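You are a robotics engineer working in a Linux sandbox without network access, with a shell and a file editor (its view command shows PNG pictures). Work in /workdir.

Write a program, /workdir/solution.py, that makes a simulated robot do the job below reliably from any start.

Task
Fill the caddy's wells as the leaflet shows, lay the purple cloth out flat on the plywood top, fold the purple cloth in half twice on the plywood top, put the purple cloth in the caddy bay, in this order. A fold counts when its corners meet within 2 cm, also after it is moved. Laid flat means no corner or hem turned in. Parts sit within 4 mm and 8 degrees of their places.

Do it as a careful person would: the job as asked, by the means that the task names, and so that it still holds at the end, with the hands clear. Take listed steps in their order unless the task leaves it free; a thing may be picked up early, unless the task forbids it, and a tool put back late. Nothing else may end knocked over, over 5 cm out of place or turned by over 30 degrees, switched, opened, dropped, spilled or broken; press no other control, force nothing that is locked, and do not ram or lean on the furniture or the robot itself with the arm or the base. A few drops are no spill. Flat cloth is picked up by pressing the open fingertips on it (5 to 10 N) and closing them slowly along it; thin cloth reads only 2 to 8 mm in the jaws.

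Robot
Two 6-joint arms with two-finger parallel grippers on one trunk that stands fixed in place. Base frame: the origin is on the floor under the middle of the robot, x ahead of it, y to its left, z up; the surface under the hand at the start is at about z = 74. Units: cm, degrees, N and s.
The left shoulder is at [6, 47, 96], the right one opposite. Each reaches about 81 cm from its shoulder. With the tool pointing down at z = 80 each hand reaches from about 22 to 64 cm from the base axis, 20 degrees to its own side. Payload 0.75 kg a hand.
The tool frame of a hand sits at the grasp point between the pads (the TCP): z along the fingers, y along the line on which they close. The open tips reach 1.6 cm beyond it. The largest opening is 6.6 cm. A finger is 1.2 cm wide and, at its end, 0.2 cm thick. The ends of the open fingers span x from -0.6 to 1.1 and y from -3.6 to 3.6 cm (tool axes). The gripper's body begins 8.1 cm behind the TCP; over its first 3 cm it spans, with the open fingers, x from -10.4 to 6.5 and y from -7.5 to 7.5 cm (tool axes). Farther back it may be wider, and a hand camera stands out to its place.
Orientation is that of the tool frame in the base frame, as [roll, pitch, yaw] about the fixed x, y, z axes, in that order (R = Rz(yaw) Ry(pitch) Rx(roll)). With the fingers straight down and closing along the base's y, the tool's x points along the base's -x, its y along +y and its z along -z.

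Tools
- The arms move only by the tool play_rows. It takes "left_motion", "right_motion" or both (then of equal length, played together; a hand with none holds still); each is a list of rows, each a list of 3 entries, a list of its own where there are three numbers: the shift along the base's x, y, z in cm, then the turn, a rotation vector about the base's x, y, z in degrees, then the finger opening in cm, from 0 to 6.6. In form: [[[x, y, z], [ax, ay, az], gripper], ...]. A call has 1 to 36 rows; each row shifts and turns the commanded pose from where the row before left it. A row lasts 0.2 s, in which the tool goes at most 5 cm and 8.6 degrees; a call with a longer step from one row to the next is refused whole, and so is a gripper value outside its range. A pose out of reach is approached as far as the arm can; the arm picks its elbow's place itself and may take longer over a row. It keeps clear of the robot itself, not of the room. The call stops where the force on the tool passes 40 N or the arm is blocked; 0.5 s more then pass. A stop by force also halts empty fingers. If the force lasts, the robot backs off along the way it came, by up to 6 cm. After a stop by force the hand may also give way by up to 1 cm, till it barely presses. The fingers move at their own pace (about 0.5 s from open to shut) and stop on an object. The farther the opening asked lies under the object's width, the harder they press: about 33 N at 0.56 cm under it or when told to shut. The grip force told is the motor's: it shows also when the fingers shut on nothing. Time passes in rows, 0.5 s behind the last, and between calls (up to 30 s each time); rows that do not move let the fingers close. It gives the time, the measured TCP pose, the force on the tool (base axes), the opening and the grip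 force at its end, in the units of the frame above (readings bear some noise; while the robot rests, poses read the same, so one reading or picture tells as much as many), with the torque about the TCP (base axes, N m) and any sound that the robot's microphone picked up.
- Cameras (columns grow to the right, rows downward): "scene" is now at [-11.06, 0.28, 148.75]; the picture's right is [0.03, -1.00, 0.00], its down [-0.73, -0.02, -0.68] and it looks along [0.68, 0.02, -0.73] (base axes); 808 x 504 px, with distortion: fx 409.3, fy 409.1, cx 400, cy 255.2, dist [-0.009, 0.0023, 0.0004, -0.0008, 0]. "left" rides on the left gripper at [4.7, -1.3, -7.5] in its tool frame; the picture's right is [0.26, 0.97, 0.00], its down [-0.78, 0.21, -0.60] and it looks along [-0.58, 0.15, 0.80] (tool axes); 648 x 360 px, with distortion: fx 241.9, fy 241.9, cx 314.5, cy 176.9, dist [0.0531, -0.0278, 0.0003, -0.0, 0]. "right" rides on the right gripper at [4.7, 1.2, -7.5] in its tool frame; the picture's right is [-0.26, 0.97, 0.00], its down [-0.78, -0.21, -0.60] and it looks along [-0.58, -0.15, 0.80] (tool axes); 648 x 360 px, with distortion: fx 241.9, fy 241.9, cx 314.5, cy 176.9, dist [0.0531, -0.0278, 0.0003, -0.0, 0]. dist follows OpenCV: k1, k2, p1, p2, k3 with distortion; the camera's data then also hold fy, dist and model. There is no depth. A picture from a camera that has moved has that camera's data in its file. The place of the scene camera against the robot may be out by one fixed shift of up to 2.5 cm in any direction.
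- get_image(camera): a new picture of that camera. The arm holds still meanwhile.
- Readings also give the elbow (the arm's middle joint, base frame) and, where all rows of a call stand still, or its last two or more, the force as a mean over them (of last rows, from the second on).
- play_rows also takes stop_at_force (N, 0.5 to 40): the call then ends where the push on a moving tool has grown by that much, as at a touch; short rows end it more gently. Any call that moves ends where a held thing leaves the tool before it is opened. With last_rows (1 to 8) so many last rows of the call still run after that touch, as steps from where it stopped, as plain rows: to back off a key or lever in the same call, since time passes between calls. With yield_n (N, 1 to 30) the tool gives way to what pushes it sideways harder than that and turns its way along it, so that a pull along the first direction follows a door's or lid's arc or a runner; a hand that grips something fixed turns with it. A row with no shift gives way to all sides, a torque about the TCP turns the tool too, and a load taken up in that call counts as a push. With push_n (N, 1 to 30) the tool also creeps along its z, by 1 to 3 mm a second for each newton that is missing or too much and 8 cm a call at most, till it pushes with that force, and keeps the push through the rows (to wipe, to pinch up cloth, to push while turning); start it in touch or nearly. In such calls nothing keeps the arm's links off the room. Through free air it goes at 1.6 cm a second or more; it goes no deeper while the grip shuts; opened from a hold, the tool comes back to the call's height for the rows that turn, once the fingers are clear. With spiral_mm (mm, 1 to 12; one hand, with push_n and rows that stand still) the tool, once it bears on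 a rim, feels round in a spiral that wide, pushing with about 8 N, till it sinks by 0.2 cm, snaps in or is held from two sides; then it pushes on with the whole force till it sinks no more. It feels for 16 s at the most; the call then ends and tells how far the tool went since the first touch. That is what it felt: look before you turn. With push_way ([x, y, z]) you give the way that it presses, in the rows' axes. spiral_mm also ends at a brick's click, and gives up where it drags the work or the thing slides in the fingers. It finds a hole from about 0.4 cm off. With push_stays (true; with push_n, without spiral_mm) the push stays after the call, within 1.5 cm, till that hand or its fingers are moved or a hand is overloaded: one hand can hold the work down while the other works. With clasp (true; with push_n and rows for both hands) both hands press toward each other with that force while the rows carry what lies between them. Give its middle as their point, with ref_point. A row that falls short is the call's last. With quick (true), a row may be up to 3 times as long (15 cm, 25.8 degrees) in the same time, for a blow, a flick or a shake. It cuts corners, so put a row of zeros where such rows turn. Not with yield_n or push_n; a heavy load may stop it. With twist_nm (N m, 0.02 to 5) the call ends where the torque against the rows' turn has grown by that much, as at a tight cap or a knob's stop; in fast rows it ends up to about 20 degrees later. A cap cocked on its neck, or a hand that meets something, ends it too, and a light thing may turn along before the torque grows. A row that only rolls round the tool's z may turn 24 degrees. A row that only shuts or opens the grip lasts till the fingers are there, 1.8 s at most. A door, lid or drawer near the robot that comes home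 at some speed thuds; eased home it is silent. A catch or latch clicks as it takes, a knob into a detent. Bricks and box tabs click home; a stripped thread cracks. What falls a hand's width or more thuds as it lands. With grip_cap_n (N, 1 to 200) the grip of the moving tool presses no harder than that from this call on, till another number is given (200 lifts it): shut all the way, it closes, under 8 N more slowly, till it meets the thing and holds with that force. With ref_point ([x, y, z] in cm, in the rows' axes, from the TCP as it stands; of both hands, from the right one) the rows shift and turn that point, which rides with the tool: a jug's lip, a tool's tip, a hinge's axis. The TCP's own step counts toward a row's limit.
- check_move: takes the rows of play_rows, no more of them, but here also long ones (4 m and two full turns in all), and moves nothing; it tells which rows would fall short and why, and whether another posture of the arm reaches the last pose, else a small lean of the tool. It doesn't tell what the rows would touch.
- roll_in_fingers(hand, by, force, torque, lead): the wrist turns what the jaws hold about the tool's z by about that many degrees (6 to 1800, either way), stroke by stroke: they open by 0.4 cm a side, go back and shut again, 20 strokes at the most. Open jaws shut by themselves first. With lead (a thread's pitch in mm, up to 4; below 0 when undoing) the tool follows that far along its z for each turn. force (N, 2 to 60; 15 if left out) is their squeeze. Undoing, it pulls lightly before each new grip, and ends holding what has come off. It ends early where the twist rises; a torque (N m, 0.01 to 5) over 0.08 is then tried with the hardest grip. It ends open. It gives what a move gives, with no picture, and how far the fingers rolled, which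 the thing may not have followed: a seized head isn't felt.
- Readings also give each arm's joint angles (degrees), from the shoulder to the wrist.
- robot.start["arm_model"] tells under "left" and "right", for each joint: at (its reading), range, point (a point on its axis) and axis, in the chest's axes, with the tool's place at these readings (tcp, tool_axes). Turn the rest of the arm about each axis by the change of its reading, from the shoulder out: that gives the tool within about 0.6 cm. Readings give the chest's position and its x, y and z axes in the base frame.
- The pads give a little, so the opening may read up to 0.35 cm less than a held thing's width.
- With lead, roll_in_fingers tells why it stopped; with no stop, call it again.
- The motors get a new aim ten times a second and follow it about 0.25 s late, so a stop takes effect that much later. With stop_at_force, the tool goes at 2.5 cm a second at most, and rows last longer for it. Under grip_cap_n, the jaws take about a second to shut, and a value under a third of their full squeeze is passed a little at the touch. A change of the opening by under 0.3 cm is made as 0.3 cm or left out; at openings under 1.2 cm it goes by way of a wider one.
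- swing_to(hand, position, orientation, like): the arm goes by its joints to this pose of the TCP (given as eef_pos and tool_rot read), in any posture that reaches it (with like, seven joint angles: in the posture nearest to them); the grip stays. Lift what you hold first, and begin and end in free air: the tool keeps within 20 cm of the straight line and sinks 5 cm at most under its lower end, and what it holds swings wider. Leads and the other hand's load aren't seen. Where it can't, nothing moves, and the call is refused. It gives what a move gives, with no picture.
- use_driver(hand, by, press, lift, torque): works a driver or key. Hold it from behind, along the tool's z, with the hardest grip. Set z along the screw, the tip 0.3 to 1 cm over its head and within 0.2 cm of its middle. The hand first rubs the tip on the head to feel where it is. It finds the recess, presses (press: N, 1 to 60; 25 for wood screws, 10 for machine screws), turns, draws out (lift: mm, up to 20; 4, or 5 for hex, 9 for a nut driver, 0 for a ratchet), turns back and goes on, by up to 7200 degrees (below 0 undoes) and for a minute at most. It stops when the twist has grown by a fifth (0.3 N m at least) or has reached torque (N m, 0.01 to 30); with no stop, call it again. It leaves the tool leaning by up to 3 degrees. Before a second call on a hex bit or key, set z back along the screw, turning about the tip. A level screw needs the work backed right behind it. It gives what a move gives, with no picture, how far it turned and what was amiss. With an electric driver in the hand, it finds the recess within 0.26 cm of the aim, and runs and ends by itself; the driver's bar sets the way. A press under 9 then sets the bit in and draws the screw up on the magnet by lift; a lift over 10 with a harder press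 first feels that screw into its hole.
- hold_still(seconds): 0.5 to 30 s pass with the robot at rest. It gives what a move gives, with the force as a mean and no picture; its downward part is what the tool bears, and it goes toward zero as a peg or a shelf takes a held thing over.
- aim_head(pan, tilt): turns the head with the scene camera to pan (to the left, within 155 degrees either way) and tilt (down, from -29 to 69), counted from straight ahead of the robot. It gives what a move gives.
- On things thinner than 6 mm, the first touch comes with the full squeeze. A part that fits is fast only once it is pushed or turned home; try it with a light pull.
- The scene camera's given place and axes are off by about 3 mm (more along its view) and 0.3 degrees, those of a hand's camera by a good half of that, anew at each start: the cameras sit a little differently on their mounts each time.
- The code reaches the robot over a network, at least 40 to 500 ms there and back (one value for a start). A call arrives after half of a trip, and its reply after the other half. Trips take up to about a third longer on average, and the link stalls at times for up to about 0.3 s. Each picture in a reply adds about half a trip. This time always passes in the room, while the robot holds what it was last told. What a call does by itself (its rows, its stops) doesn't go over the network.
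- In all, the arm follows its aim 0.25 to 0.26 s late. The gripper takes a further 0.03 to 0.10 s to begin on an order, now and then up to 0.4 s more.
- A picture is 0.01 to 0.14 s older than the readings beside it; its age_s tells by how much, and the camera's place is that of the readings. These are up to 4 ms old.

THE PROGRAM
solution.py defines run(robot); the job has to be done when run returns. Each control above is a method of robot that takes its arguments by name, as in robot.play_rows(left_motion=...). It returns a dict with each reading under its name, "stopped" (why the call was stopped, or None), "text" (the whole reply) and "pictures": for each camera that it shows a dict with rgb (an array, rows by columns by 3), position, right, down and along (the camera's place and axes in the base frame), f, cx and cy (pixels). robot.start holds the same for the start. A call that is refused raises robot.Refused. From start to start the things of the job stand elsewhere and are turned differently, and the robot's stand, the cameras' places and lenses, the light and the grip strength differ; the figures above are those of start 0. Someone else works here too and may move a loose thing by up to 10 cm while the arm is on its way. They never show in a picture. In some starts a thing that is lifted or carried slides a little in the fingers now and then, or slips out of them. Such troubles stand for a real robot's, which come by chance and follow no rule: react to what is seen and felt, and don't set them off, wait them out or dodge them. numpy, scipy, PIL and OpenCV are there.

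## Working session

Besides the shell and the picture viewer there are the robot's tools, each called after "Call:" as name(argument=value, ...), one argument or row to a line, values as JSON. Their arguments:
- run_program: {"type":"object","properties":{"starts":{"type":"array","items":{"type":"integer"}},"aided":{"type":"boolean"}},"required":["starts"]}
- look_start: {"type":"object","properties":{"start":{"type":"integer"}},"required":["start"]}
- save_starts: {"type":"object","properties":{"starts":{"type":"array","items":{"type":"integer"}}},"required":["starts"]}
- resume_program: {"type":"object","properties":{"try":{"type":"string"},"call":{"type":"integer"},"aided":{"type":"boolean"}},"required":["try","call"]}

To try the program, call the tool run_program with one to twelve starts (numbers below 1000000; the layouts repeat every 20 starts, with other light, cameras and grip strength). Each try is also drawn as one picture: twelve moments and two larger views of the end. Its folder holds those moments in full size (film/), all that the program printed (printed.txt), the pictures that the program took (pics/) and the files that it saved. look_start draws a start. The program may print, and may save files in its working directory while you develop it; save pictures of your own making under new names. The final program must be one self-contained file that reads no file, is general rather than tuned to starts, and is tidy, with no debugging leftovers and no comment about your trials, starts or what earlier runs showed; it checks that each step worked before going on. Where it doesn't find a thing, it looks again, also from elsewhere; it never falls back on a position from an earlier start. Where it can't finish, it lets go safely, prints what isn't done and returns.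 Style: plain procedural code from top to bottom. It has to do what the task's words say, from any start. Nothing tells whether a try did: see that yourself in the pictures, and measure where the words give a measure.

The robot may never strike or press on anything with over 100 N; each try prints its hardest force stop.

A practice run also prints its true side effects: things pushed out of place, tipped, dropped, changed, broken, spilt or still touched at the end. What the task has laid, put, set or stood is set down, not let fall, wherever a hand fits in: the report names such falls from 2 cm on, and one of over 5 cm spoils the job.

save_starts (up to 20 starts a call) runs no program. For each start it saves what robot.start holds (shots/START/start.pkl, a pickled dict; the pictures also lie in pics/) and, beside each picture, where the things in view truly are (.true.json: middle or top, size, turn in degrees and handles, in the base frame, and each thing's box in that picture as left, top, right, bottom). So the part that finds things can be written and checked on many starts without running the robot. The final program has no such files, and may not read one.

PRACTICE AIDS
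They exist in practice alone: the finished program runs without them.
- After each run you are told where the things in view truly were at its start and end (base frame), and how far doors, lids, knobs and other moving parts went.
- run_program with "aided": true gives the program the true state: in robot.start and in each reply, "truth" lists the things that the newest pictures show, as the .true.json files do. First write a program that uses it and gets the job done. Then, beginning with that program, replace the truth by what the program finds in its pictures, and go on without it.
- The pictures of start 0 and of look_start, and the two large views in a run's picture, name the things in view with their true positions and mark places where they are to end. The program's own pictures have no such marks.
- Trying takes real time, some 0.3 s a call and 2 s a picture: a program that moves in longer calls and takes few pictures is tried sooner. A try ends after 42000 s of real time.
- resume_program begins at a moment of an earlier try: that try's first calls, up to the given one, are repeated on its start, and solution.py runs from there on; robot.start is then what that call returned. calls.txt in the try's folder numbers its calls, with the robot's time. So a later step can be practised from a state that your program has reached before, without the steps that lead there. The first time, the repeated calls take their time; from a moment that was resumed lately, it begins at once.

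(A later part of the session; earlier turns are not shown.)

```bash
cd /workdir && cat src/clothsee.py src/touch.py src/flatten.py
```

```text
# -------------------------------------------------------- seeing the cloth

CLOTH_SIDE = 30.0


def neutral_of(cam):
    """The camera's colour cast, read from the grey things in the picture."""
    values = tints(cam, 0)[::3, ::3].reshape(-1, 2)
    neutral = np.zeros(2)
    for width in (0.2, 0.12, 0.08):
        near = values[np.linalg.norm(values - neutral, axis=1) < width]
        if len(near) > 100:
            neutral = np.median(near, 0)
    return neutral.astype(np.float32)


def purple_mask(cam):
    """The pixels of the largest purple thing in the picture."""
    red, blue = np.moveaxis(tints(cam, neutral_of(cam)), 2, 0)
    loose = cv2.morphologyEx(((blue > 0.08) & (red > 0.03)).astype(np.uint8), cv2.MORPH_OPEN, np.ones((2, 2), np.uint8))
    loose = np.roll(loose, (-1, -1), (0, 1)) | loose
    loose &= ((blue > 0.08) & (red > 0.03))
    count, labels = cv2.connectedComponents(cv2.morphologyEx(loose, cv2.MORPH_CLOSE, np.ones((3, 3), np.uint8)))
    sure = np.bincount(labels[(blue > 0.3) & (red > 0.14) & (red < blue + 0.15)], minlength=count)
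    sure[0] = 0
    return ndimage.binary_fill_holes((sure > max(40, 0.15 * sure.max()))[labels]).astype(np.uint8)


def outline_of(cam, z):
    """The cloth's outline on the level plane z: points 0.25 cm apart, anticlockwise; None if it isn't in view."""
    smooth = cv2.GaussianBlur(cv2.resize(purple_mask(cam) * 255, None, fx=3, fy=3, interpolation=cv2.INTER_LINEAR), (0, 0), 1.2)
    contours, _ = cv2.findContours((smooth > 110).astype(np.uint8), cv2.RETR_EXTERNAL, cv2.CHAIN_APPROX_NONE)
    if not contours:
        return None
    points = on_plane(cam, (max(contours, key=cv2.contourArea)[:, 0] - 1) / 3, z)[:, :2]
    if cv2.contourArea(points.astype(np.float32), True) < 0:
        points = points[::-1]
    points = ndimage.gaussian_filter1d(points, 1.5, axis=0, mode="wrap")
    along = np.r_[0, np.cumsum(np.linalg.norm(np.roll(points, -1, 0) - points, axis=1))]
    steps = np.arange(0, along[-1], 0.25)
    return np.stack([np.interp(steps, along[:-1], points[:, k], period=along[-1]) for k in (0, 1)], 1)


def area_of(outline):
    return cv2.contourArea(outline.astype(np.float32))


def middle_of(outline):
    moments = cv2.moments(outline.astype(np.float32))
    return np.array([moments["m10"], moments["m01"]]) / max(moments["m00"], 1e-6)


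def tips_of(outline, arm=3.5, bluntest=142):
    """The outline's outward corners: place, opening angle and the direction into the cloth."""
    span = int(arm / 0.25)
    ahead, behind = np.roll(outline, -span, 0) - outline, np.roll(outline, span, 0) - outline
    angle = np.degrees(np.arctan2(ahead[:, 0] * behind[:, 1] - ahead[:, 1] * behind[:, 0], np.sum(ahead * behind, 1))) % 360
    found = np.flatnonzero((angle == ndimage.minimum_filter1d(angle, span + 1, mode="wrap")) & (angle < bluntest))
    return [{"xy": outline[k], "angle": float(angle[k]), "inward": heading(ahead[k]) + angle[k] / 2, "index": int(k)}
            for k in found]


def squares_for(outline):
    """Where the cloth would lie with its flaps opened, as middles and yaws: the likeliest first, then those nearly as likely."""
    tangent = np.roll(outline, -4, 0) - np.roll(outline, 4, 0)
    tangent /= np.maximum(np.linalg.norm(tangent, axis=1, keepdims=True), 1e-6)
    half, found = CLOTH_SIDE / 2, []
    for yaw in np.arange(-45, 45, 1.0):
        points, along = turned(outline, -yaw), np.abs(turned(tangent, -yaw))
        choices = []
        for values, slant in zip(points.T, along.T):
            shifts = np.array([values.min() + half, values.max() - half])[:, None] + np.outer([1, -1], np.arange(-0.2, 1.5, 0.1))
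            beyond = np.abs(values - shifts[..., None]) - half
            on_hems = 0.25 * np.sum(np.exp(-(beyond / 0.7) ** 2) * (slant < 0.3) - np.clip(beyond - 0.8, 0, 3), -1)
            choices.append([(merits.max(), tried[np.argmax(merits)]) for merits, tried in zip(on_hems, shifts)])
        found += [(a + b, yaw, x, y) for a, x in choices[0] for b, y in choices[1]]
    found.sort(reverse=True)
    return [(turned([x, y], yaw), yaw) for score, yaw, x, y in found
            if score > found[0][0] - 5 and not 0 < abs(wrap(yaw - found[0][1], 90)) < 5]


def normals_of(outline, span=12):
    ahead = np.roll(outline, -span, 0) - np.roll(outline, span, 0)
    return turned(ahead / np.maximum(np.linalg.norm(ahead, axis=1, keepdims=True), 1e-6), -90)


def lacks_of(outline, middle, yaw):
    """How far each point of the outline has to move outward to get to this square's hems."""
    points, normals = turned(outline - middle, -yaw), turned(normals_of(outline), -yaw)
    return np.maximum(np.min((CLOTH_SIDE / 2 - np.sign(normals) * points) / np.maximum(np.abs(normals), 1e-3), 1), 0)


def depths_in(outline, points):
    contour = outline.astype(np.float32)
    return np.array([cv2.pointPolygonTest(contour, (float(x), float(y)), True) for x, y in points])


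def look_at_cloth(job):
    """The cloth's outline as the head sees it with the hands out of the way; None if it isn't found."""
    rot = tool_rot(np.clip(heading(-aimed_pose(job, "left")[1][:, 0]), -60, 60))
    cross_to(job, "left", (PARK["left"] + [4, 0, -2], rot), rest=2)
    resync(job, ["left"])
    cam = scene_look(job)
    return outline_of(cam, job["table"] + 0.2)


def close_outline(job, hand, target, distance, rot):
    """The cloth's outline in the hand's camera, which looks at target, and which of its points are true edges."""
    cross_to(job, hand, viewing_pose(job, hand, at_height(target, job["table"]), distance, rot), rest=2)
    resync(job, [hand])
    return outline_in_hand(job, hand)


def outline_in_hand(job, hand):
    cam = hand_look(job, hand)
    outline = outline_of(cam, job["table"] + 0.2)
    if outline is None:
        return np.zeros((0, 2)), np.zeros(0, bool)
    cam["hidden"] = cv2.dilate(cam["hidden"], np.ones((7, 7), np.uint8))
    seen = visible(cam, project(cam, np.c_[outline, np.full(len(outline), job["table"] + 0.2)]))
    return outline, ndimage.minimum_filter1d(seen, 5, mode="wrap")


# ------------------------------------------------------ touching the cloth

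THINNEST_HOLD, NEAREST_X = 0.08, 27.0
DOWNWARD = [0, 0, -1]


def fingertips(job, hand):
    pos, rot = tool_pose(job, hand)
    return pos + rot @ TIP


def holds_cloth(job, hands):
    return all(job[hand]["opening"] > THINNEST_HOLD for hand in hands)


def tip_pose(job, xy, height, rot):
    """The pose with the fingertips' lower edge at this height over the top."""
    return at_height(xy, job["table"] + height + 0.5 * abs(rot[2, 0])) - rot @ TIP, rot


def reaching_pose(job, hand, xy, height, rot):
    """The same, with the tool leaning to or from the shoulder as far as the arm's reach demands."""
    axis = np.cross(at_height(unit(xy - SHOULDER[hand][:2]), 0), UP)
    best = (-np.inf,)
    for lean in sorted(range(-30, 88, 3), key=abs):
        pose = tip_pose(job, xy, height, rot_vec(axis * lean) @ rot)
        best = max(best, (joint_margin(joints_at(job, hand, *pose)), pose), key=lambda choice: choice[0])
        if best[0] > 1:
            break
    return best[1]


def awkwardness(job, hand, pose, opening):
    """Grows as a pose on the top gets near the joints' bounds, or the hand near anything but the cloth."""
    q = joints_at(job, hand, *pose)
    if joint_margin(q) < -2:
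        return 200 - joint_margin(q)
    points = pose[0] + hand_points(opening) @ pose[1].T
    room = min(clearance(job, points).min(), caddy_distance(job, points).min(),
               points[-len(BODY_POINTS):, 2].min() - job["table"] - 1)
    return (0.03 * abs(q[5]) + 15 * max(0, 0.5 - joint_margin(q)) + 60 * max(0, 0.8 - room)
            + 4 * max(0, PLATFORM[1][0] - points[:, 0].min()))


def pinch_rot(job, hand, xy, azimuth, swings=(0,)):
    """The cost and the orientation of the best pinch at xy; it raises a ridge along azimuth, or one of the swings from it."""
    best = (np.inf,)
    for cost, swing, tilt in sorted((0.6 * abs(wrap(swing, 180)) + 0.5 * abs(tilt), swing, tilt)
                                    for swing in swings for tilt in range(-32, 41, 4)):
        if cost < best[0]:
            rot = tool_rot(azimuth + swing, tilt)
            best = min(best, (cost + awkwardness(job, hand, tip_pose(job, xy, 0, rot), FULL_OPEN), rot), key=lambda choice: choice[0])
    return best


def touch_down(job, poses, opening, tolerance):
    """Lower the open fingertips to just over these poses, again and again until they are true along their line of closing."""
    move_together(job, {hand: [raised(backed(pose, 2), 3)] for hand, pose in poses.items()}, dict.fromkeys(poses, opening), rest=1)
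    aims = dict(poses)
    for _ in range(4):
        move_together(job, {hand: [raised(pose, 2), raised(pose, 0.6)] for hand, pose in aims.items()}, step=1.5, rest=2)
        misses = {hand: tool_pose(job, hand)[0] - pose[0] for hand, pose in poses.items()}
        note("touch", [miss.round(2).tolist() for miss in misses.values()])
        if all(abs(misses[hand] @ pose[1][:, 1]) < tolerance and np.linalg.norm(misses[hand][:2]) < 4 * tolerance for hand, pose in poses.items()):
            break
        aims = {hand: (pos - 0.8 * misses[hand] * [1, 1, 0], rot) for hand, (pos, rot) in aims.items()}


def gather(job, hands, force):
    """Press the open fingertips on the cloth and close them slowly along it. Gives whether they hold it."""
    opening = job[hands[0]]["grip"]
    grips = [opening] * (2 + force // 4) + list(np.linspace(opening, 0, 7)[1:]) + [0]
    play_together(job, {hand: [still_rows(grip, 1)[0] for grip in grips] for hand in hands},
                  push_n=force, push_way=DOWNWARD, grip_cap_n=200)
    if any(job[hand]["opening"] > 1.5 for hand in hands):
        play_together(job, {hand: still_rows(0, 2) for hand in hands})
    note("gathered", [(fingertips(job, h).round(2).tolist(), job[h]["opening"], job[h]["force"].tolist()) for h in hands])
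    return holds_cloth(job, hands)


def carry(job, paths, **options):
    """Move hands that hold the cloth, going on where only a part of it has slid out. Gives whether they still hold it."""
    for _ in range(4):
        if not move_together(job, paths, **options) or not holds_cloth(job, paths):
            break
        hand = next(iter(paths))
        places = np.array([pos for pos, _ in paths[hand]])
        far = np.linalg.norm(places - tool_pose(job, hand)[0], axis=1)
        near = int(np.argmin(far))
        passed = near + 1 < len(far) and far[near + 1] < np.linalg.norm(places[near + 1] - places[near])
        paths = {hand: path[near + passed:] for hand, path in paths.items()}
    note("carried", [(fingertips(job, h).round(1).tolist(), job[h]["opening"]) for h in paths])
    return holds_cloth(job, paths)


def let_go(job, hands, way, opening):
    """Open the fingers a little and draw them off the cloth, upward and along way."""
    play_together(job, {hand: still_rows(opening, 2) for hand in hands})
    poses = {hand: aimed_pose(job, hand) for hand in hands}
    paths = {hand: [reaching_pose(job, hand, (pos + rot @ TIP)[:2] + way * far, (pos + rot @ TIP)[2] - job["table"] + high, rot)
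                    for far, high in ((0.5, 2.2), (1.5, 5), (1.5, 10))] for hand, (pos, rot) in poses.items()}
    if move_together(job, paths, step=2.5):
        move_together(job, {hand: path[-1:] for hand, path in paths.items()}, step=2.5)


def slide(job, start, end):
    """Press the left hand's shut fingers on the cloth at start and draw it along the top to end."""
    places = np.linspace(start, end, 4)
    paths = [[reaching_pose(job, "left", xy, 0.1, tool_rot(azimuth)) for xy in places] for azimuth in range(-120, 121, 30)]
    path = min(paths, key=lambda poses: sum(awkwardness(job, "left", pose, 0) for pose in poses))
    cross_to(job, "left", reaching_pose(job, "left", start, 7, path[0][1]), 0)
    move(job, "left", [raised(path[0], 2.5), path[0]], step=2.5)
    move(job, "left", [path[0]] * 2 + path, step=2.8, rest=1, push_n=6, push_way=DOWNWARD)
    note("slid", fingertips(job, "left") - at_height(end, job["table"]))
    pos, rot = aimed_pose(job, "left")
    move(job, "left", [reaching_pose(job, "left", (pos + rot @ TIP)[:2], height, rot) for height in (3, 9)])


# ------------------------------------------------- laying the cloth out flat

# Drawn along the top, the cloth rolls off the flaps that lie under its trailing side by this share of the way.
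UNROLLING = 0.38
HOLD_INSET, FLAT_WITHIN, ROOM_SIZE = 2.5, 1.0, (100, 130)
ROOM_CORNER = np.array([0.0, -30.0])


def as_complex(points):
    return np.asarray(points, float) @ [1, 1j]


def room_maps(job):
    """Over a grid of the top: by how much each place is out of bounds for the cloth, and for the fingers that draw it."""
    points = lattice(range(ROOM_SIZE[0]), range(ROOM_SIZE[1]), [0]) + at_height(ROOM_CORNER, job["table"])
    edge, leaflet = inside_top(job, points), leaflet_distance(job, points)
    caddy = box_distance(caddy_local(job, points)[:, :2], -np.array(CADDY_HALF), CADDY_HALF)
    reach = np.linalg.norm((points - SHOULDER["left"])[:, :2], axis=1)
    parts = box_distance(caddy_local(job, points)[:, :2], (BAY_END, -CADDY_HALF[1]), CADDY_HALF)
    for_cloth = np.max([0.5 - edge, 1.5 - caddy, 2.5 - leaflet], 0)
    for_fingers = np.max([4.5 - edge, 4 - caddy, 7 - parts, 7 - leaflet, reach - 65, 25 - reach, NEAREST_X - points[:, 0]], 0)
    return [np.maximum(excess, 0).reshape(ROOM_SIZE) for excess in (for_cloth, for_fingers)]


def excess_at(room, places):
    x, y = places.real - ROOM_CORNER[0] + 0.5, places.imag - ROOM_CORNER[1] + 0.5
    return room[np.clip(x.astype(int), 0, ROOM_SIZE[0] - 1), np.clip(y.astype(int), 0, ROOM_SIZE[1] - 1)]


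def holds_on(outline):
    """Places near the cloth's rim for a finger, and for every fifth degree sixteen of them that would push little cloth ahead."""
    places = outline - HOLD_INSET * normals_of(outline, 8)
    places = np.vstack([places[::3]] + [tip["xy"] + direction(tip["inward"]) * HOLD_INSET / math.sin(math.radians(max(tip["angle"], 50) / 2))
                                        for tip in tips_of(outline) for _ in range(3)])
    places = places[depths_in(outline, places) > HOLD_INSET - 0.5]
    ways = np.array([direction(way) for way in range(0, 360, 5)])
    ahead = depths_in(outline[::4], (places[:, None] + 7.5 * ways).reshape(-1, 2)).reshape(-1, len(ways))
    pushed = ndimage.maximum_filter1d(ahead, 17, mode="wrap")
    table = []
    for way, excess in zip(ways, pushed.T):
        fit = np.flatnonzero(excess <= max(0, excess.min()))
        fit = fit[np.argsort(places[fit] @ turned(way, 90))]
        table.append(fit[np.linspace(0, len(fit) - 1, 16).round().astype(int)])
    return places, np.array(table)


def cloth_model(outline):
    """The cloth as the planner sees it: rim points with their normals and what they lack, and holds, all from its middle."""
    squares = squares_for(outline)
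    lacks = np.array([ndimage.uniform_filter1d(lacks_of(outline, *square), 3, mode="wrap") for square in squares])
    lack = np.where(lacks.max(0) > FLAT_WITHIN, lacks.max(0), 0)
    middle = middle_of(outline)
    rank = 10 * lack + np.linalg.norm(outline - middle, axis=1)
    picks = [group[np.argmax(rank[group])] for group in np.array_split(np.arange(len(outline)), 30)]
    places, table = holds_on(outline)
    rim, normal, holds = as_complex(outline[picks] - middle), as_complex(normals_of(outline)[picks]), as_complex(places - middle)
    under = (rim - holds[:, None]) / normal
    over_flap = np.abs(under - np.clip(under.real, 0, lacks[0, picks])) < 1.8
    pinned = (over_flap & (lacks[0, picks] > 2)) @ ((normal[:, None] / normal).real > 0.7)
    return {"middle": as_complex(middle), "square": squares[0], "rim": rim, "normal": normal, "lack": lack[picks],
            "holds": holds, "table": table, "beside": np.argmin(np.abs(under), 1), "unrolling": UNROLLING * np.where(pinned, 0.3, 1),
            "spread": 11.5 * (area_of(outline) / CLOTH_SIDE ** 2) ** 0.25}


def tried_slides(cloth, rooms, goal, plans):
    """The cost of each plan of three slides (heading against the cloth, choice of hold, length), and the ends of its slides."""
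    count = len(plans)
    middle, spin = np.full(count, cloth["middle"]), np.ones(count, complex)
    opened, cost, ends = np.zeros((count, len(cloth["rim"]))), np.zeros(count), []
    wanted = np.where(cloth["lack"] > 0, 1.2 * cloth["lack"] + 1.2, 0)
    for weight, (way, choice, length) in zip((1, 1, 2), plans.transpose(1, 2, 0)):
        index = cloth["table"][np.round(way / 5).astype(int) % 72, np.clip(choice * 16, 0, 15).astype(int)]
        length = np.where(length > 2, length, 0)
        rim = cloth["rim"] + cloth["normal"] * np.minimum(opened, cloth["lack"])
        hold = cloth["holds"][index] + (rim - cloth["rim"])[np.arange(count), cloth["beside"][index]]
        pull, start = spin * np.exp(1j * np.radians(way)), middle + spin * hold
        off, first, travel = np.angle(spin * hold / pull), spin, 0
        for share in (1 / 3, 2 / 3, 1):
            before, facing = middle[:, None] + spin[:, None] * rim, spin[:, None] * cloth["normal"]
            swung = 2 * np.arctan(np.tan(off / 2) * np.exp(-share * length * np.abs(hold) / (np.abs(hold) ** 2 + cloth["spread"] ** 2)))
            finger, spin = start + pull * length * share, first * np.exp(1j * (swung - off))
            middle = finger - spin * hold
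            after = middle[:, None] + spin[:, None] * rim
            travel = travel - ((after - before) * facing.conj()).real
            outside = excess_at(rooms[0], after).max(1)
            cost += 0.15 * outside + 0.15 * outside ** 2 + 10 * (length > 0) * excess_at(rooms[1], finger)
        opened += cloth["unrolling"][index] * np.maximum(travel - 3, 0)
        left = np.sqrt(np.maximum(wanted - opened, 0)).sum(1)
        astray = (np.abs(middle + spin * (as_complex(cloth["square"][0]) - cloth["middle"]) - as_complex(goal[0]))
                  + 0.3 * np.abs(wrap(cloth["square"][1] + np.degrees(np.angle(spin)) - goal[1], 90)))
        cost += (length > 0) * (0.5 + 0.02 * length + 10 * excess_at(rooms[1], start))
        cost += weight * (left + 0.02 * astray) if wanted.any() else astray * (0.1 if weight == 1 else 1.0)
        ends.append(np.c_[start, finger])
    return cost + 1000 * (plans[:, 0, 2] <= 2), ends


def best_slide(job, cloth, goal):
    """Start and end of the first slide of the best plan, which is bred from random ones."""
    rooms, chance = room_maps(job), np.random.default_rng(int(10 * job["time"]))
    plans = chance.random((15000, 3, 3)) * [360, 1, 40] - [0, 0, 4]
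    plans[::2, 2, 2] = plans[::4, 1, 2] = 0
    for width in (1.0, 1.0, 0.7, 0.7, 0.5, 0.3, 0.2, 0.1):
        parents = plans[np.argsort(tried_slides(cloth, rooms, goal, plans)[0])[:int(30 + 400 * width)]]
        plans = parents[chance.integers(len(parents), size=5000)]
        plans += chance.normal(size=plans.shape) * [20, 0.25, 5] * width * (chance.random((5000, 3, 1)) < 0.7)
        fresh = chance.random((5000, 3)) < 0.15 * width
        plans[fresh] = chance.random((fresh.sum(), 3)) * [360, 1, 40] - [0, 0, 4]
        plans = np.vstack([parents, plans])
    cost, ends = tried_slides(cloth, rooms, goal, plans)
    job["plan"] = [e[np.argmin(cost)] for e in ends]  # DEV
    note("plan", cost.min(), [e.round(0).tolist() for e in job["plan"]])
    start, end = ends[0][np.argmin(cost)]
    return np.array([start.real, start.imag]), np.array([end.real, end.imag])


def closer_tip(job, tip):
    """The tip of the cloth as the left hand's camera sees it; None if there is none near its place."""
    rot = pinch_rot(job, "left", tip["xy"], tip["inward"], range(0, 360, 30))[1]
    outline, seen = close_outline(job, "left", tip["xy"], 21, rot)
    tips = [(np.linalg.norm(near["xy"] - tip["xy"]) + abs(wrap(near["inward"] - tip["inward"])) / 20 + near["angle"] / 50, near)
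            for near in (tips_of(outline, 3, 150) if seen.any() else []) if seen[near["index"]]]
    cost, near = min(tips, key=lambda choice: choice[0], default=(np.inf, None))
    note("closer", cost, near and near["xy"] - tip["xy"])
    return near if cost < 12 else None


def pinch_tip(job, tip):
    """Pinch the cloth just inside a tip, wider and farther in each time. Gives the hand's orientation if it holds, else None."""
    inward = direction(tip["inward"])
    cost, rot = pinch_rot(job, "left", tip["xy"] + 3 * inward, tip["inward"], range(0, 360, 15))
    for opening in (4.6, 5.6, FULL_OPEN) if cost < 90 else ():
        pose = tip_pose(job, tip["xy"] + inward * (opening / 2 + 0.6), 0, rot)
        move(job, "left", [raised(pose, 4), raised(pose, 0.2)], opening, step=3)
        if gather(job, ["left"], 6):
            return rot
        move(job, "left", [raised(pose, 3)])
    move(job, "left", [raised(aimed_pose(job, "left"), 6)], FULL_OPEN)
    return None


def hang_and_lay(job, tip):
    """Lift the cloth by a tip till it hangs free, and draw it out on the top with its flaps underneath. Gives where the tip was left."""
    tip = closer_tip(job, tip)
    rot = None if tip is None else pinch_tip(job, tip)
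    if rot is None:
        return None
    azimuth = wrap(180 + heading(-rot[:, 0]) - tip["inward"])
    way = direction(0 if abs(azimuth) <= 90 else 180)
    laying = tool_rot(wrap(azimuth, 180))
    middle = np.array([np.clip(job["top"][:, 0].min() + 24, 47, 53), job["top"][:, 1].max() - 15])
    path = [reaching_pose(job, "left", fingertips(job, "left")[:2], 16, rot)]
    path += [reaching_pose(job, "left", middle + way * far, height, laying) for far, height in ((-23.5, 39), (-4.5, 21), (14.5, 3), (17.5, 1))]
    note("lay", way, middle, [round(joint_margin(joints_at(job, "left", *p))) for p in path])
    held = carry(job, {"left": path}, step=4.2)
    let_go(job, ["left"], way, 3.5)
    return middle + 17.5 * way if held else None


def best_tip(job, outline, last):
    """The tip to lift the cloth by: sharp, within reach, and far from where it was last held or else from its middle."""
    anchor = middle_of(outline) - 3 if last is None else last
    room = room_maps(job)[1]
    return max(tips_of(outline, bluntest=175), key=lambda tip: np.linalg.norm(tip["xy"] - anchor) - tip["angle"] / 20
               - 3 * excess_at(room, as_complex([tip["xy"] + 3 * direction(tip["inward"])]))[0])


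def lay_flat(job, goal):
    """Open the cloth out and bring it to where it can be folded. Gives its middle and yaw there, or None."""
    least, idle, lays, last = np.inf, 0, 0, None
    for _ in range(70):
        if job["time"] > DEV_LIMIT: return None  # DEV
        outline = look_at_cloth(job)
        if outline is None:
            return None
        share = area_of(outline) / CLOTH_SIDE ** 2
        span = 2 * cv2.minEnclosingCircle(outline.astype(np.float32))[1]
        _see(job, share, span, idle)  # DEV
        if share < 0.33 or idle >= 5 or (0 <= lays < 3 and share < 0.6 and (span < 38 or share < 0.4)):
            last = hang_and_lay(job, best_tip(job, outline, last))
            least, idle, lays = np.inf, 0, max(lays, 0) + 1
            continue
        cloth = cloth_model(outline)
        lack = np.sqrt(cloth["lack"]).sum()
        note("lack", lack, cloth["lack"].max(), cloth["square"])
        if lack == 0 and ready_to_fold(job, *cloth["square"], goal):
            return cloth["square"]
        idle = 0 if lack < 0.88 * least or lack == 0 else idle + 1
        least, lays, last = min(least, lack), -1, None
        slide(job, *best_slide(job, cloth, goal))
    return None
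```

```bash
cd /workdir && cat src/fold.py src/dev.py exp_i1.py
```

```text
# --------------------------------------------------------- folding the cloth

# A cloth pinched on its line of symmetry hangs folded in half, and stays so when it is drawn out along the top.
PINCH_OPENING, HALF = 6.0, CLOTH_SIDE / 2
SIDES = {"left": 1, "right": -1}
# The way of the fingertips in such a lay: how far short of its end, and how high.
LAYING = ((23.5, 16.5), (21.5, 11.5), (13.5, 8.5), (3.5, 3.6), (1.0, 2.2), (0, 1.0))


def hem_pinches(job, middle, yaw):
    """For each hand the cost and the orientation of a pinch at the middle of the hem on its side."""
    return {hand: pinch_rot(job, hand, middle + direction(yaw + 90) * side * (HALF - 1.5), yaw + 90, (0, -8, 8, -16))
            for hand, side in SIDES.items()}


def place_cost(job, middle, yaw):
    corners = np.c_[box_corners(middle, yaw, (CLOTH_SIDE, CLOTH_SIDE)), [job["table"]] * 4]
    hem = np.linspace(corners[2], corners[3], 12)
    return (sum(cost for cost, _ in hem_pinches(job, middle, yaw).values()) + 0.3 * abs(yaw)
            + 3 * max(0, near_edge(job) - corners[:, 0].min()) ** 2 + 20 * max(0, 1 - caddy_distance(job, hem).min()))


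def folding_place(job):
    """The middle and yaw at which the flat cloth is best reached by both hands, with a little room for error, and its cost."""
    first = np.array([near_edge(job) - 1, caddy_point(job["caddy"], 0, CADDY_HALF[1], 0)[1]]) + HALF
    costs = {(x, y): place_cost(job, first + (x, y), 0) for x in range(-1, 6) for y in range(1, 9)}
    spots = [(np.mean([costs[x + dx, y + dy] for dx in (-1, 0, 1) for dy in (-1, 0, 1)]), x, y) for x in range(5) for y in range(2, 8)]
    _, x, y = min(spots)
    return first + (x, y), 0.0, costs[x, y]


def ready_to_fold(job, middle, yaw, goal):
    cost = place_cost(job, middle, yaw)
    note("place", middle - goal[0], yaw, cost, goal[2])
    return cost < goal[2] + 9


def edge_along(points, axis, side, reach, across):
    """Where the edge lies that is expected side * reach along an axis, within a span across it; nan if it isn't seen."""
    near = (np.abs(points[:, axis] - side * reach) < 2.0) & (min(across) < points[:, 1 - axis]) & (points[:, 1 - axis] < max(across))
    return np.median(points[near, axis]) if near.sum() >= 6 else np.nan


def hem_middle(job, hand, middle, yaw, rot):
    """The place for this hand's pinch, halfway between the near and the far hem as its own camera sees them; None if it doesn't."""
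    side = SIDES[hand]
    outline, seen = close_outline(job, hand, middle + direction(yaw + 90) * side * (HALF - 3), 26, rot)
    points = turned(outline[seen] - middle, -yaw)
    near, far = (edge_along(points, 0, end, HALF, (side * 6, side * 14)) for end in (-1, 1))
    hem = edge_along(points, 1, side, HALF, (-6, 6))
    note("hem", hand, near, far, hem, "width", far - near)
    if not (far - near > CLOTH_SIDE - 1.5 and np.isfinite(hem)):
        return None
    return middle + turned([(near + far) / 2, hem - side * (1.1 + 1.2 * abs(rot[2, 0]))], yaw)


def fold_once(job, middle, yaw):
    """Fold the flat cloth in half with both hands. Gives whether they held it to the end."""
    rots = {hand: rot for hand, (_, rot) in hem_pinches(job, middle, yaw).items()}
    spots = {hand: hem_middle(job, hand, middle, yaw, rots[hand]) for hand in ("right", "left")}
    held = all(spot is not None for spot in spots.values())
    if held:
        _spots(job, spots)  # DEV
        touch_down(job, {hand: tip_pose(job, spots[hand], 0, rots[hand]) for hand in HANDS}, PINCH_OPENING, 0.12)
        held = gather(job, HANDS, job["v"]["force1"])
        _peek(job, "gathered")  # DEV
    if held:
        line = spots["left"] - spots["right"]
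        centre, half = (spots["left"] + spots["right"]) / 2, np.linalg.norm(line) / 2 + 0.4
        end = np.array([max(NEAREST_X + 2.5, near_edge(job) + 1), centre[1] + 1])
        stops = [(centre, heading(line), 5.5), (centre, heading(line), 16)] + [(end + [short, 0], 90, height) for short, height in LAYING]
        paths = {hand: [reaching_pose(job, hand, xy + side * half * direction(along), height, rot_z(along - heading(line)) @ rots[hand])
                        for xy, along, height in stops] for hand, side in SIDES.items()}
        held = carry(job, {hand: path[:1] for hand, path in paths.items()}, step=2, rest=2)
        _peek(job, "tent", HANDS)  # DEV
        held = held and carry(job, {hand: path[1:4] for hand, path in paths.items()}, step=2.8, rest=1)
        held = held and carry(job, {hand: path[4:] for hand, path in paths.items()}, step=2.2, rest=1)
    let_go(job, HANDS, direction(180), 2.0)
    park(job, "right")
    return held


def folded_box(outline):
    """Middle, yaw (within 45 degrees) and the sides along x and y of the rectangle that fits the outline."""
    yaw = wrap(cv2.minAreaRect(outline.astype(np.float32))[2], 90)
    low, high = np.percentile(turned(outline, -yaw), [4, 96], axis=0)
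    return turned((low + high) / 2, yaw), yaw, high - low


def bay_middle(job):
    return caddy_point(job["caddy"], (BAY_END + WALL - CADDY_HALF[0]) / 2, 0, 0)[:2]


def fold_again(job, middle, yaw):
    """Fold the strip in half with the left hand, and leave it beside the bay. Gives whether the hand held it to the end."""
    rot = pinch_rot(job, "left", middle, yaw)[1]
    outline, seen = close_outline(job, "left", middle + 4 * direction(yaw), 27, rot)
    points = turned(outline[seen] - middle, -yaw)
    right, left = (edge_along(points, 1, end, HALF, (-2, 6.5)) for end in (-1, 1))
    hems = edge_along(points, 0, 1, HALF / 2, (-12, 12))
    note("strip", right, left, hems)
    if not (left - right > CLOTH_SIDE - 2.5 and np.isfinite(hems)):
        return False
    spot = middle + turned([hems - job["v"]["inset2"], (right + left) / 2], yaw)
    _spots(job, {"left": spot})  # DEV
    touch_down(job, {"left": tip_pose(job, spot, 0.3, rot)}, job["v"]["open2"], 0.12)
    held = gather(job, ["left"], job["v"]["force2"])
    _peek(job, "gathered 2")  # DEV
    end = np.array([max(bay_middle(job)[0] - 1.5, spot[0] - 2), bay_middle(job)[1] + CADDY_HALF[1] + 3.3])
    path = [reaching_pose(job, "left", spot, 16.5, rot)]
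    path += [reaching_pose(job, "left", end + [0, 1.1 * short], height, tool_rot(0)) for short, height in LAYING]
    held = held and carry(job, {"left": path[:3]}, step=2.8, rest=1)
    _peek(job, "hang 2")  # DEV
    held = held and carry(job, {"left": path[3:]}, step=2.2, rest=1)
    _peek(job, "laid 2")  # DEV
    let_go(job, ["left"], 0.3 * direction(-90), 2.5)
    return held


def carrying_hand(job, spot, yaw, end):
    """The hand that best reaches both the folded cloth and the far side of the bay, and the orientation of its pinch."""
    choices = []
    for hand, side in SIDES.items():
        cost, rot = pinch_rot(job, hand, spot, yaw - side * 90, (0, -8, 8, -16, 16))
        last = reaching_pose(job, hand, end, 2, rot_z(job["caddy"]["yaw"] - yaw) @ rot)
        choices.append((cost + awkwardness(job, hand, last, 3.5) + 0.3 * math.degrees(math.acos(min(1, -last[1][2, 2]))), hand, rot))
    note("carrier", [(round(c[0], 1), c[1]) for c in choices])
    return min(choices, key=lambda choice: choice[0])[1:]


def put_in_bay(job, middle, yaw):
    """Pinch the folded cloth at its last fold and draw it over the wall into the bay. Gives whether the hand held it to the end."""
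    bay, inward = bay_middle(job), direction(job["caddy"]["yaw"] - 90)
    hand, rot = carrying_hand(job, middle + turned([0, 2 - HALF / 2], yaw), yaw, bay + 6.5 * inward)
    outline, seen = close_outline(job, hand, middle + turned([0, -3], yaw), 24, rot)
    points = turned(outline[seen] - middle, -yaw)
    near, far = (edge_along(points, 0, end, HALF / 2, (-6, 2)) for end in (-1, 1))
    fold = edge_along(points, 1, -1, HALF / 2, (-5, 5))
    note("square", near, far, fold)
    held = bool(np.isfinite(near + far + fold))
    if held:
        spot = middle + turned([(near + far) / 2, fold + job["v"]["inset3"]], yaw)
        touch_down(job, {hand: tip_pose(job, spot, 1.0, rot)}, job["v"]["open3"], 0.3)
        held = gather(job, [hand], job["v"]["force3"])
        _peek(job, "gathered 3")  # DEV
        level = rot_z(job["caddy"]["yaw"] - yaw) @ rot
        path = [reaching_pose(job, hand, spot, job["v"]["high3"] - 1, rot)]
        path += [reaching_pose(job, hand, bay + far * inward, height, level) for far, height in ((-9, job["v"]["high3"]), (-2, 7.5), (6, 4.5), (6.5, 2))]
        held = held and carry(job, {hand: path}, step=2.2, rest=1)
        _peek(job, "laid 3")  # DEV
        let_go(job, [hand], np.zeros(2), 3.5)
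    _closeups(job, hand, bay, 0, "bay")  # DEV
    park(job, hand)
    return held


# DEV-ONLY
import pickle as _pickle, time as _time
_REC = []
_T0 = _time.time()
_LOG = [None]
DEV_LIMIT = 380


def note(*a):
    if _LOG[0] is None:
        _LOG[0] = open('log.txt', 'a')
    t = _REC[-1]['t'] if _REC else 0
    print('[%d %.0f %.0f]' % (len([r for r in _REC if r['name'] != 'start']), t, _time.time() - _T0),
          *[np.round(x, 2).tolist() if isinstance(x, (np.ndarray, float, np.floating)) else x for x in a], file=_LOG[0], flush=True)


class _Spy:
    def __init__(self, robot):
        self._r = robot
        self.start = robot.start
        self.Refused = robot.Refused
        self.truth = {}
        self._f = open('rec.pkl', 'wb')
        self._keep('start', {}, robot.start)

    def _keep(self, name, k, r):
        d = {a: b for a, b in r.items() if a != 'pictures'}
        d['pictures'] = {c: {a: b for a, b in p.items() if a != 'rgb'} for c, p in (r.get('pictures') or {}).items()}
        rec = dict(name=name, args=k, reply=d, t=r.get('t', _REC[-1]['t'] if _REC else 0), real=_time.time() - _T0)
        for t in r.get('truth') or []:
            self.truth[t['name']] = t
        _REC.append(rec)
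        _pickle.dump(rec, self._f)
        self._f.flush()

    def __getattr__(self, name):
        fn = getattr(self._r, name)

        def call(**k):
            r = fn(**k)
            self._keep(name, k, r)
            return r
        return call


_NAMES = {'tin': 'wax tin', 'blue': 'pocket lube can', 'green': 'tyre sealant bottle', 'red': 'chrome polish bottle', 'teal': 'visor spray bottle', 'orange': 'touch-up paint bottle', 'white': 'spare bulb case'}


def _shift(job):
    if 'shift' not in job:
        T = job['robot'].truth
        if 'care kit caddy' not in T: return np.zeros(3)
        job['shift'] = job['caddy']['pos'] - at_height(T['care kit caddy']['centre'], 74)
    return job['shift']


def part_error(job, name, pos, rot):
    t = job['robot'].truth.get(_NAMES[name])
    if not t: return None
    return (pos + rot[:, 2] * PARTS[name][-1][2] / 2 - _shift(job) - t['centre']).round(2).tolist(), t['tilt'], round(wrap(heading(rot[:, 0]) - t['yaw'] - 90, part_symmetry(name) or 1e-3))


def well_error(job, name):
    T = job['robot'].truth
    if _NAMES[name] not in T or 'care kit caddy' not in T: return None
    t, c = T[_NAMES[name]], T['care kit caddy']
    local = rot_z(-c['yaw'] - 90) @ (np.array(t['centre']) - c['centre']) - [*WELLS[name][0], PARTS[name][-1][2] / 2 - 1.1]
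    return local.round(2).tolist(), t['tilt'], round(wrap(t['yaw'] - c['yaw'], part_symmetry(name) or 1e-3)), 'caddy', c['centre'][:2], c['yaw']


def run(robot):
    robot = _Spy(robot)
    job = new_job(robot)
    move_together(job, {h: [(PARK[h], tool_rot(0))] for h in HANDS}, step=4.8, turn=8)
    find_caddy(job)
    if robot.truth: _shift(job)
    calibrate(job, 'right')
    fill_wells(job)
    park(job, 'right')
    scene_look(job)
    note('END', job['seated'], [well_error(job, n) for n in PARTS])
```

```bash
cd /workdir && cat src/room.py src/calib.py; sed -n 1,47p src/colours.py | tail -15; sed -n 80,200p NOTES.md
```

```text
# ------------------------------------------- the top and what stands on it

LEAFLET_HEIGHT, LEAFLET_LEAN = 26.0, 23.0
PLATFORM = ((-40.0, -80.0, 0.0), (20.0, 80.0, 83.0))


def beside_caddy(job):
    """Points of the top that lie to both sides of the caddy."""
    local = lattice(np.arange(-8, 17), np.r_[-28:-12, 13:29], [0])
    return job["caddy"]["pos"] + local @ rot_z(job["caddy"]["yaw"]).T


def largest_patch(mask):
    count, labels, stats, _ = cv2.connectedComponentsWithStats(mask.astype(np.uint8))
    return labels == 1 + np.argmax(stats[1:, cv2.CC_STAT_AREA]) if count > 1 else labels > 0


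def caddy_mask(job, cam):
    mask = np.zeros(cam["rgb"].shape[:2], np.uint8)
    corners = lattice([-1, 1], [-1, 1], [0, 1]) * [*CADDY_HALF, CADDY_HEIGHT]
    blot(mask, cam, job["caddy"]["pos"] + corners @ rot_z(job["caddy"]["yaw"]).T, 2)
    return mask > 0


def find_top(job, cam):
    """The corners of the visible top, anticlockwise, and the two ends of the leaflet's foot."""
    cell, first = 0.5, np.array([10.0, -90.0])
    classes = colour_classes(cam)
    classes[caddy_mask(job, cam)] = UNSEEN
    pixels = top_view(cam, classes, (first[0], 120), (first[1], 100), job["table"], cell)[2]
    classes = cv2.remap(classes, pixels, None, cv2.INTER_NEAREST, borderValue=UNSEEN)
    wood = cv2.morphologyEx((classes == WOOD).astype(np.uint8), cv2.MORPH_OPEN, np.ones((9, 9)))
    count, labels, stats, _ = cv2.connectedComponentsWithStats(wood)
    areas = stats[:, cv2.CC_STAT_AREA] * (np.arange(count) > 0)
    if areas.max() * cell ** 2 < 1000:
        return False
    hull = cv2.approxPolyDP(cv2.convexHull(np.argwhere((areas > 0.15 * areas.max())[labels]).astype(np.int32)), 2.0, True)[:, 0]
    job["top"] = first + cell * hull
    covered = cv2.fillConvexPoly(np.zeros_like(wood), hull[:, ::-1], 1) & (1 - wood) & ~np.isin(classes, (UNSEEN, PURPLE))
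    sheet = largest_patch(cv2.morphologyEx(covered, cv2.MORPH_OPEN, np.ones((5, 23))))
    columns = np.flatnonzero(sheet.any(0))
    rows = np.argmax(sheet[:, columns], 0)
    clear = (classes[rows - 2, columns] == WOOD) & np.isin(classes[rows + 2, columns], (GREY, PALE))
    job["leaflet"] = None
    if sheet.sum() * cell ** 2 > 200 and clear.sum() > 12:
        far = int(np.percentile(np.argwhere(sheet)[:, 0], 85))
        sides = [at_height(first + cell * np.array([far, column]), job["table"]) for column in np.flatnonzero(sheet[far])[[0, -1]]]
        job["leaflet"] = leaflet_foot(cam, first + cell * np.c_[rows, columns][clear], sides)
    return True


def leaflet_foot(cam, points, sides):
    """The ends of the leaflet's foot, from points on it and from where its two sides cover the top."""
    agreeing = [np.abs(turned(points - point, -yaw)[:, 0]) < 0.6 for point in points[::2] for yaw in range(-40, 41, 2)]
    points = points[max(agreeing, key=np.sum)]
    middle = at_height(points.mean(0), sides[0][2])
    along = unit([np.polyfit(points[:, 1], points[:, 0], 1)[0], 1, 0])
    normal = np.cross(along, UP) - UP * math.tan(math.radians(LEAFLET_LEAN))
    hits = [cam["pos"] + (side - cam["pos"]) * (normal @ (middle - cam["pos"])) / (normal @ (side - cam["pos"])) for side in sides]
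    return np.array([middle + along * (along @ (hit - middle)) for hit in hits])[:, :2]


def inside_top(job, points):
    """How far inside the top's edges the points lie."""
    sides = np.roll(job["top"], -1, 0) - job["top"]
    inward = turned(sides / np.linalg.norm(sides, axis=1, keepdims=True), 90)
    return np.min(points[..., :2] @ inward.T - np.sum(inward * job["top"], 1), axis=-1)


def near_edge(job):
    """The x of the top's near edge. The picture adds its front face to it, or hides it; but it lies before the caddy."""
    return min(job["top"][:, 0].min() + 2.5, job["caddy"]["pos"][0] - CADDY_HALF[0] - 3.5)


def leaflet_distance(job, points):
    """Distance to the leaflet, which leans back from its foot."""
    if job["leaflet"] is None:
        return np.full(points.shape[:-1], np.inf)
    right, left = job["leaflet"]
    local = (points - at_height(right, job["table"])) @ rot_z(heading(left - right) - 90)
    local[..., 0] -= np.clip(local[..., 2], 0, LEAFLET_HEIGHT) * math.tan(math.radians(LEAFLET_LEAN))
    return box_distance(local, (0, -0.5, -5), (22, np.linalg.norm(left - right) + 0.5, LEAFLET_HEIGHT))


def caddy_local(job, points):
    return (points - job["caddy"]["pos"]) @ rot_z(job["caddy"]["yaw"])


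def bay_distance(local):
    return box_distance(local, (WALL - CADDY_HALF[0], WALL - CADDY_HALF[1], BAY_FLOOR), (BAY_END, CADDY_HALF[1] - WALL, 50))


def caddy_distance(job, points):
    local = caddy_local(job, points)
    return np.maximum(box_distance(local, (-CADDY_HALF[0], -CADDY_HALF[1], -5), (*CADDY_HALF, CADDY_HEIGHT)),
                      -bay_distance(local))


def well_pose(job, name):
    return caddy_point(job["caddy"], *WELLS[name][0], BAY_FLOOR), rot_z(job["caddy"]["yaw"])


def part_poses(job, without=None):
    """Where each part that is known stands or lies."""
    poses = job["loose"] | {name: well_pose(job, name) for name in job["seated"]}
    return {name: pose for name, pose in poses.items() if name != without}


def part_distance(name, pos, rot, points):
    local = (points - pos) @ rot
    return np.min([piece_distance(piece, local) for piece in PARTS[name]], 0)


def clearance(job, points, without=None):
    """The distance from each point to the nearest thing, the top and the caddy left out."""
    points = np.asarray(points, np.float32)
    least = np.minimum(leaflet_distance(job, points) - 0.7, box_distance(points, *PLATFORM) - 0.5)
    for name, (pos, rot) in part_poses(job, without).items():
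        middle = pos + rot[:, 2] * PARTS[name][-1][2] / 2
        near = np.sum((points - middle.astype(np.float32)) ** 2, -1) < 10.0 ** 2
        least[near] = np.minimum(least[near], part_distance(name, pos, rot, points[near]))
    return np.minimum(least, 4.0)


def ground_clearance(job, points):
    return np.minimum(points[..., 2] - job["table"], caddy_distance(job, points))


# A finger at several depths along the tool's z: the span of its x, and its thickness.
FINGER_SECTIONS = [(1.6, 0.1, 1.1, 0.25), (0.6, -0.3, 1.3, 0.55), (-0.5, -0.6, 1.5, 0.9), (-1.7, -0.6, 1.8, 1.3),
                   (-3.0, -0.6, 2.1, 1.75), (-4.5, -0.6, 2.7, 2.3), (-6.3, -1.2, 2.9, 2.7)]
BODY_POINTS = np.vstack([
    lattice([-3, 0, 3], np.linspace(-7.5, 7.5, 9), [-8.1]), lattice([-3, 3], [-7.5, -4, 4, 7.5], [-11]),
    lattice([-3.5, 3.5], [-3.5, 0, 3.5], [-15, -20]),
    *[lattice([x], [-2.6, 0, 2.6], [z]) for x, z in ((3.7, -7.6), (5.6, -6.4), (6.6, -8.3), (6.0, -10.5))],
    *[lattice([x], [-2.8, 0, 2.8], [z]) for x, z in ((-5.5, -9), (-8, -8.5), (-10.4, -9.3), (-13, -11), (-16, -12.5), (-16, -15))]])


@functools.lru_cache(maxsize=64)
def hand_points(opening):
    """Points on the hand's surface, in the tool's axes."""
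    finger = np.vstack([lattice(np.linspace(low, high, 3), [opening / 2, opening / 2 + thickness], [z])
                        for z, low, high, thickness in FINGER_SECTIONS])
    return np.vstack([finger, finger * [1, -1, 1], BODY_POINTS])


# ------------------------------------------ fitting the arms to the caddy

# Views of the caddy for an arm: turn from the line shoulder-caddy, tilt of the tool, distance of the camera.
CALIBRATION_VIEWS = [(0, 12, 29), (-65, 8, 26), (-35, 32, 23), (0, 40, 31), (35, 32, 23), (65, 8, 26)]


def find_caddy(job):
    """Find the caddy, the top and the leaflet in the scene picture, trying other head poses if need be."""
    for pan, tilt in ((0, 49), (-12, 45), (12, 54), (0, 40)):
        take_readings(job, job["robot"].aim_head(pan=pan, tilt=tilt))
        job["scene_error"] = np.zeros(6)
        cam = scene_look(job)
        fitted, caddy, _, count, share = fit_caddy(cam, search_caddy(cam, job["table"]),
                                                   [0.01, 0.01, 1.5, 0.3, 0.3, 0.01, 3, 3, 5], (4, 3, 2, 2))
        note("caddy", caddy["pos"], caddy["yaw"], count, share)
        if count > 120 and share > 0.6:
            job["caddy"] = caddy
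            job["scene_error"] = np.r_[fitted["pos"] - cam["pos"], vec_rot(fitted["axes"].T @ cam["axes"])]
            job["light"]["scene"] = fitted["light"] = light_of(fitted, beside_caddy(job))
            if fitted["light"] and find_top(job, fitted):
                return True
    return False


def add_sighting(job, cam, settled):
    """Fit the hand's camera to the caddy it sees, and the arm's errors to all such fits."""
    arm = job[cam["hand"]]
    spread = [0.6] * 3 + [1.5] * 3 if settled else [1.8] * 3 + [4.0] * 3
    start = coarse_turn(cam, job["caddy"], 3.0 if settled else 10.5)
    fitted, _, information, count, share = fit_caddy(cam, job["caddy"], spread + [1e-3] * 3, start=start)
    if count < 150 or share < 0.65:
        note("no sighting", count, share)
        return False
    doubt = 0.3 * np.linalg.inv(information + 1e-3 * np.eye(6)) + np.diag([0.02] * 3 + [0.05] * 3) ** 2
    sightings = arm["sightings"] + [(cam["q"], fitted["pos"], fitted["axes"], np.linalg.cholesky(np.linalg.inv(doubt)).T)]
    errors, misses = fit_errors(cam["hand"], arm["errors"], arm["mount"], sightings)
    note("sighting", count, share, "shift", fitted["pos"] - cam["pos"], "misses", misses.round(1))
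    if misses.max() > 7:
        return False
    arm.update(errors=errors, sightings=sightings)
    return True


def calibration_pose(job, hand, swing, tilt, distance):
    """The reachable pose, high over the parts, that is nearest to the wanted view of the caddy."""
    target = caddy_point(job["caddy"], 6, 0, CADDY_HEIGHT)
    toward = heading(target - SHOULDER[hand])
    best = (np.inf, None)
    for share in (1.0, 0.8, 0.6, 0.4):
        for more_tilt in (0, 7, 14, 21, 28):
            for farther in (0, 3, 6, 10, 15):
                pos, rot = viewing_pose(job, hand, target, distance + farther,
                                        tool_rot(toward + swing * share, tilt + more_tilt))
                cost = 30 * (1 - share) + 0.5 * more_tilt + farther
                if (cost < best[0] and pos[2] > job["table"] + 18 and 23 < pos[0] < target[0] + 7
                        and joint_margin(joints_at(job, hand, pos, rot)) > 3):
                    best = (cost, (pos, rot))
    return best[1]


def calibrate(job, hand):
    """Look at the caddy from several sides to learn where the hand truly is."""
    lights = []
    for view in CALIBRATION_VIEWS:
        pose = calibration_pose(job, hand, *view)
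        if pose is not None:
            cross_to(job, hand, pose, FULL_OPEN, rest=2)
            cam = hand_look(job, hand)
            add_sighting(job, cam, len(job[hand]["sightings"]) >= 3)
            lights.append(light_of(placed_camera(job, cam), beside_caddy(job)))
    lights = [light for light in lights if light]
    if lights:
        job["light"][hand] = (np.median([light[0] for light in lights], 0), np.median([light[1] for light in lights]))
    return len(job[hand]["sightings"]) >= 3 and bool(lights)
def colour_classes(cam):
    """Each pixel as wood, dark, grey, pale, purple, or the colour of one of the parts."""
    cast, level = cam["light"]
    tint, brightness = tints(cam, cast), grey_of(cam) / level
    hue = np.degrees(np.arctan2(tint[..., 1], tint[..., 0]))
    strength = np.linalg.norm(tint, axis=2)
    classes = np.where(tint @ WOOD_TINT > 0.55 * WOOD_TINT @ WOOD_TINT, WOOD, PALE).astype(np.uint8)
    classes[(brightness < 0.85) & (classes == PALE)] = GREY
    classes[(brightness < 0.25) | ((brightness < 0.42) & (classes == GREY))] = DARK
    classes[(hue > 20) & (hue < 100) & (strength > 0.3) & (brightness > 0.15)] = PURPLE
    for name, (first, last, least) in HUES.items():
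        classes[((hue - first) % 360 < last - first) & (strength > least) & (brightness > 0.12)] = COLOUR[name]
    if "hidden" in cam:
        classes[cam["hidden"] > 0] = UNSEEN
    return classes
```

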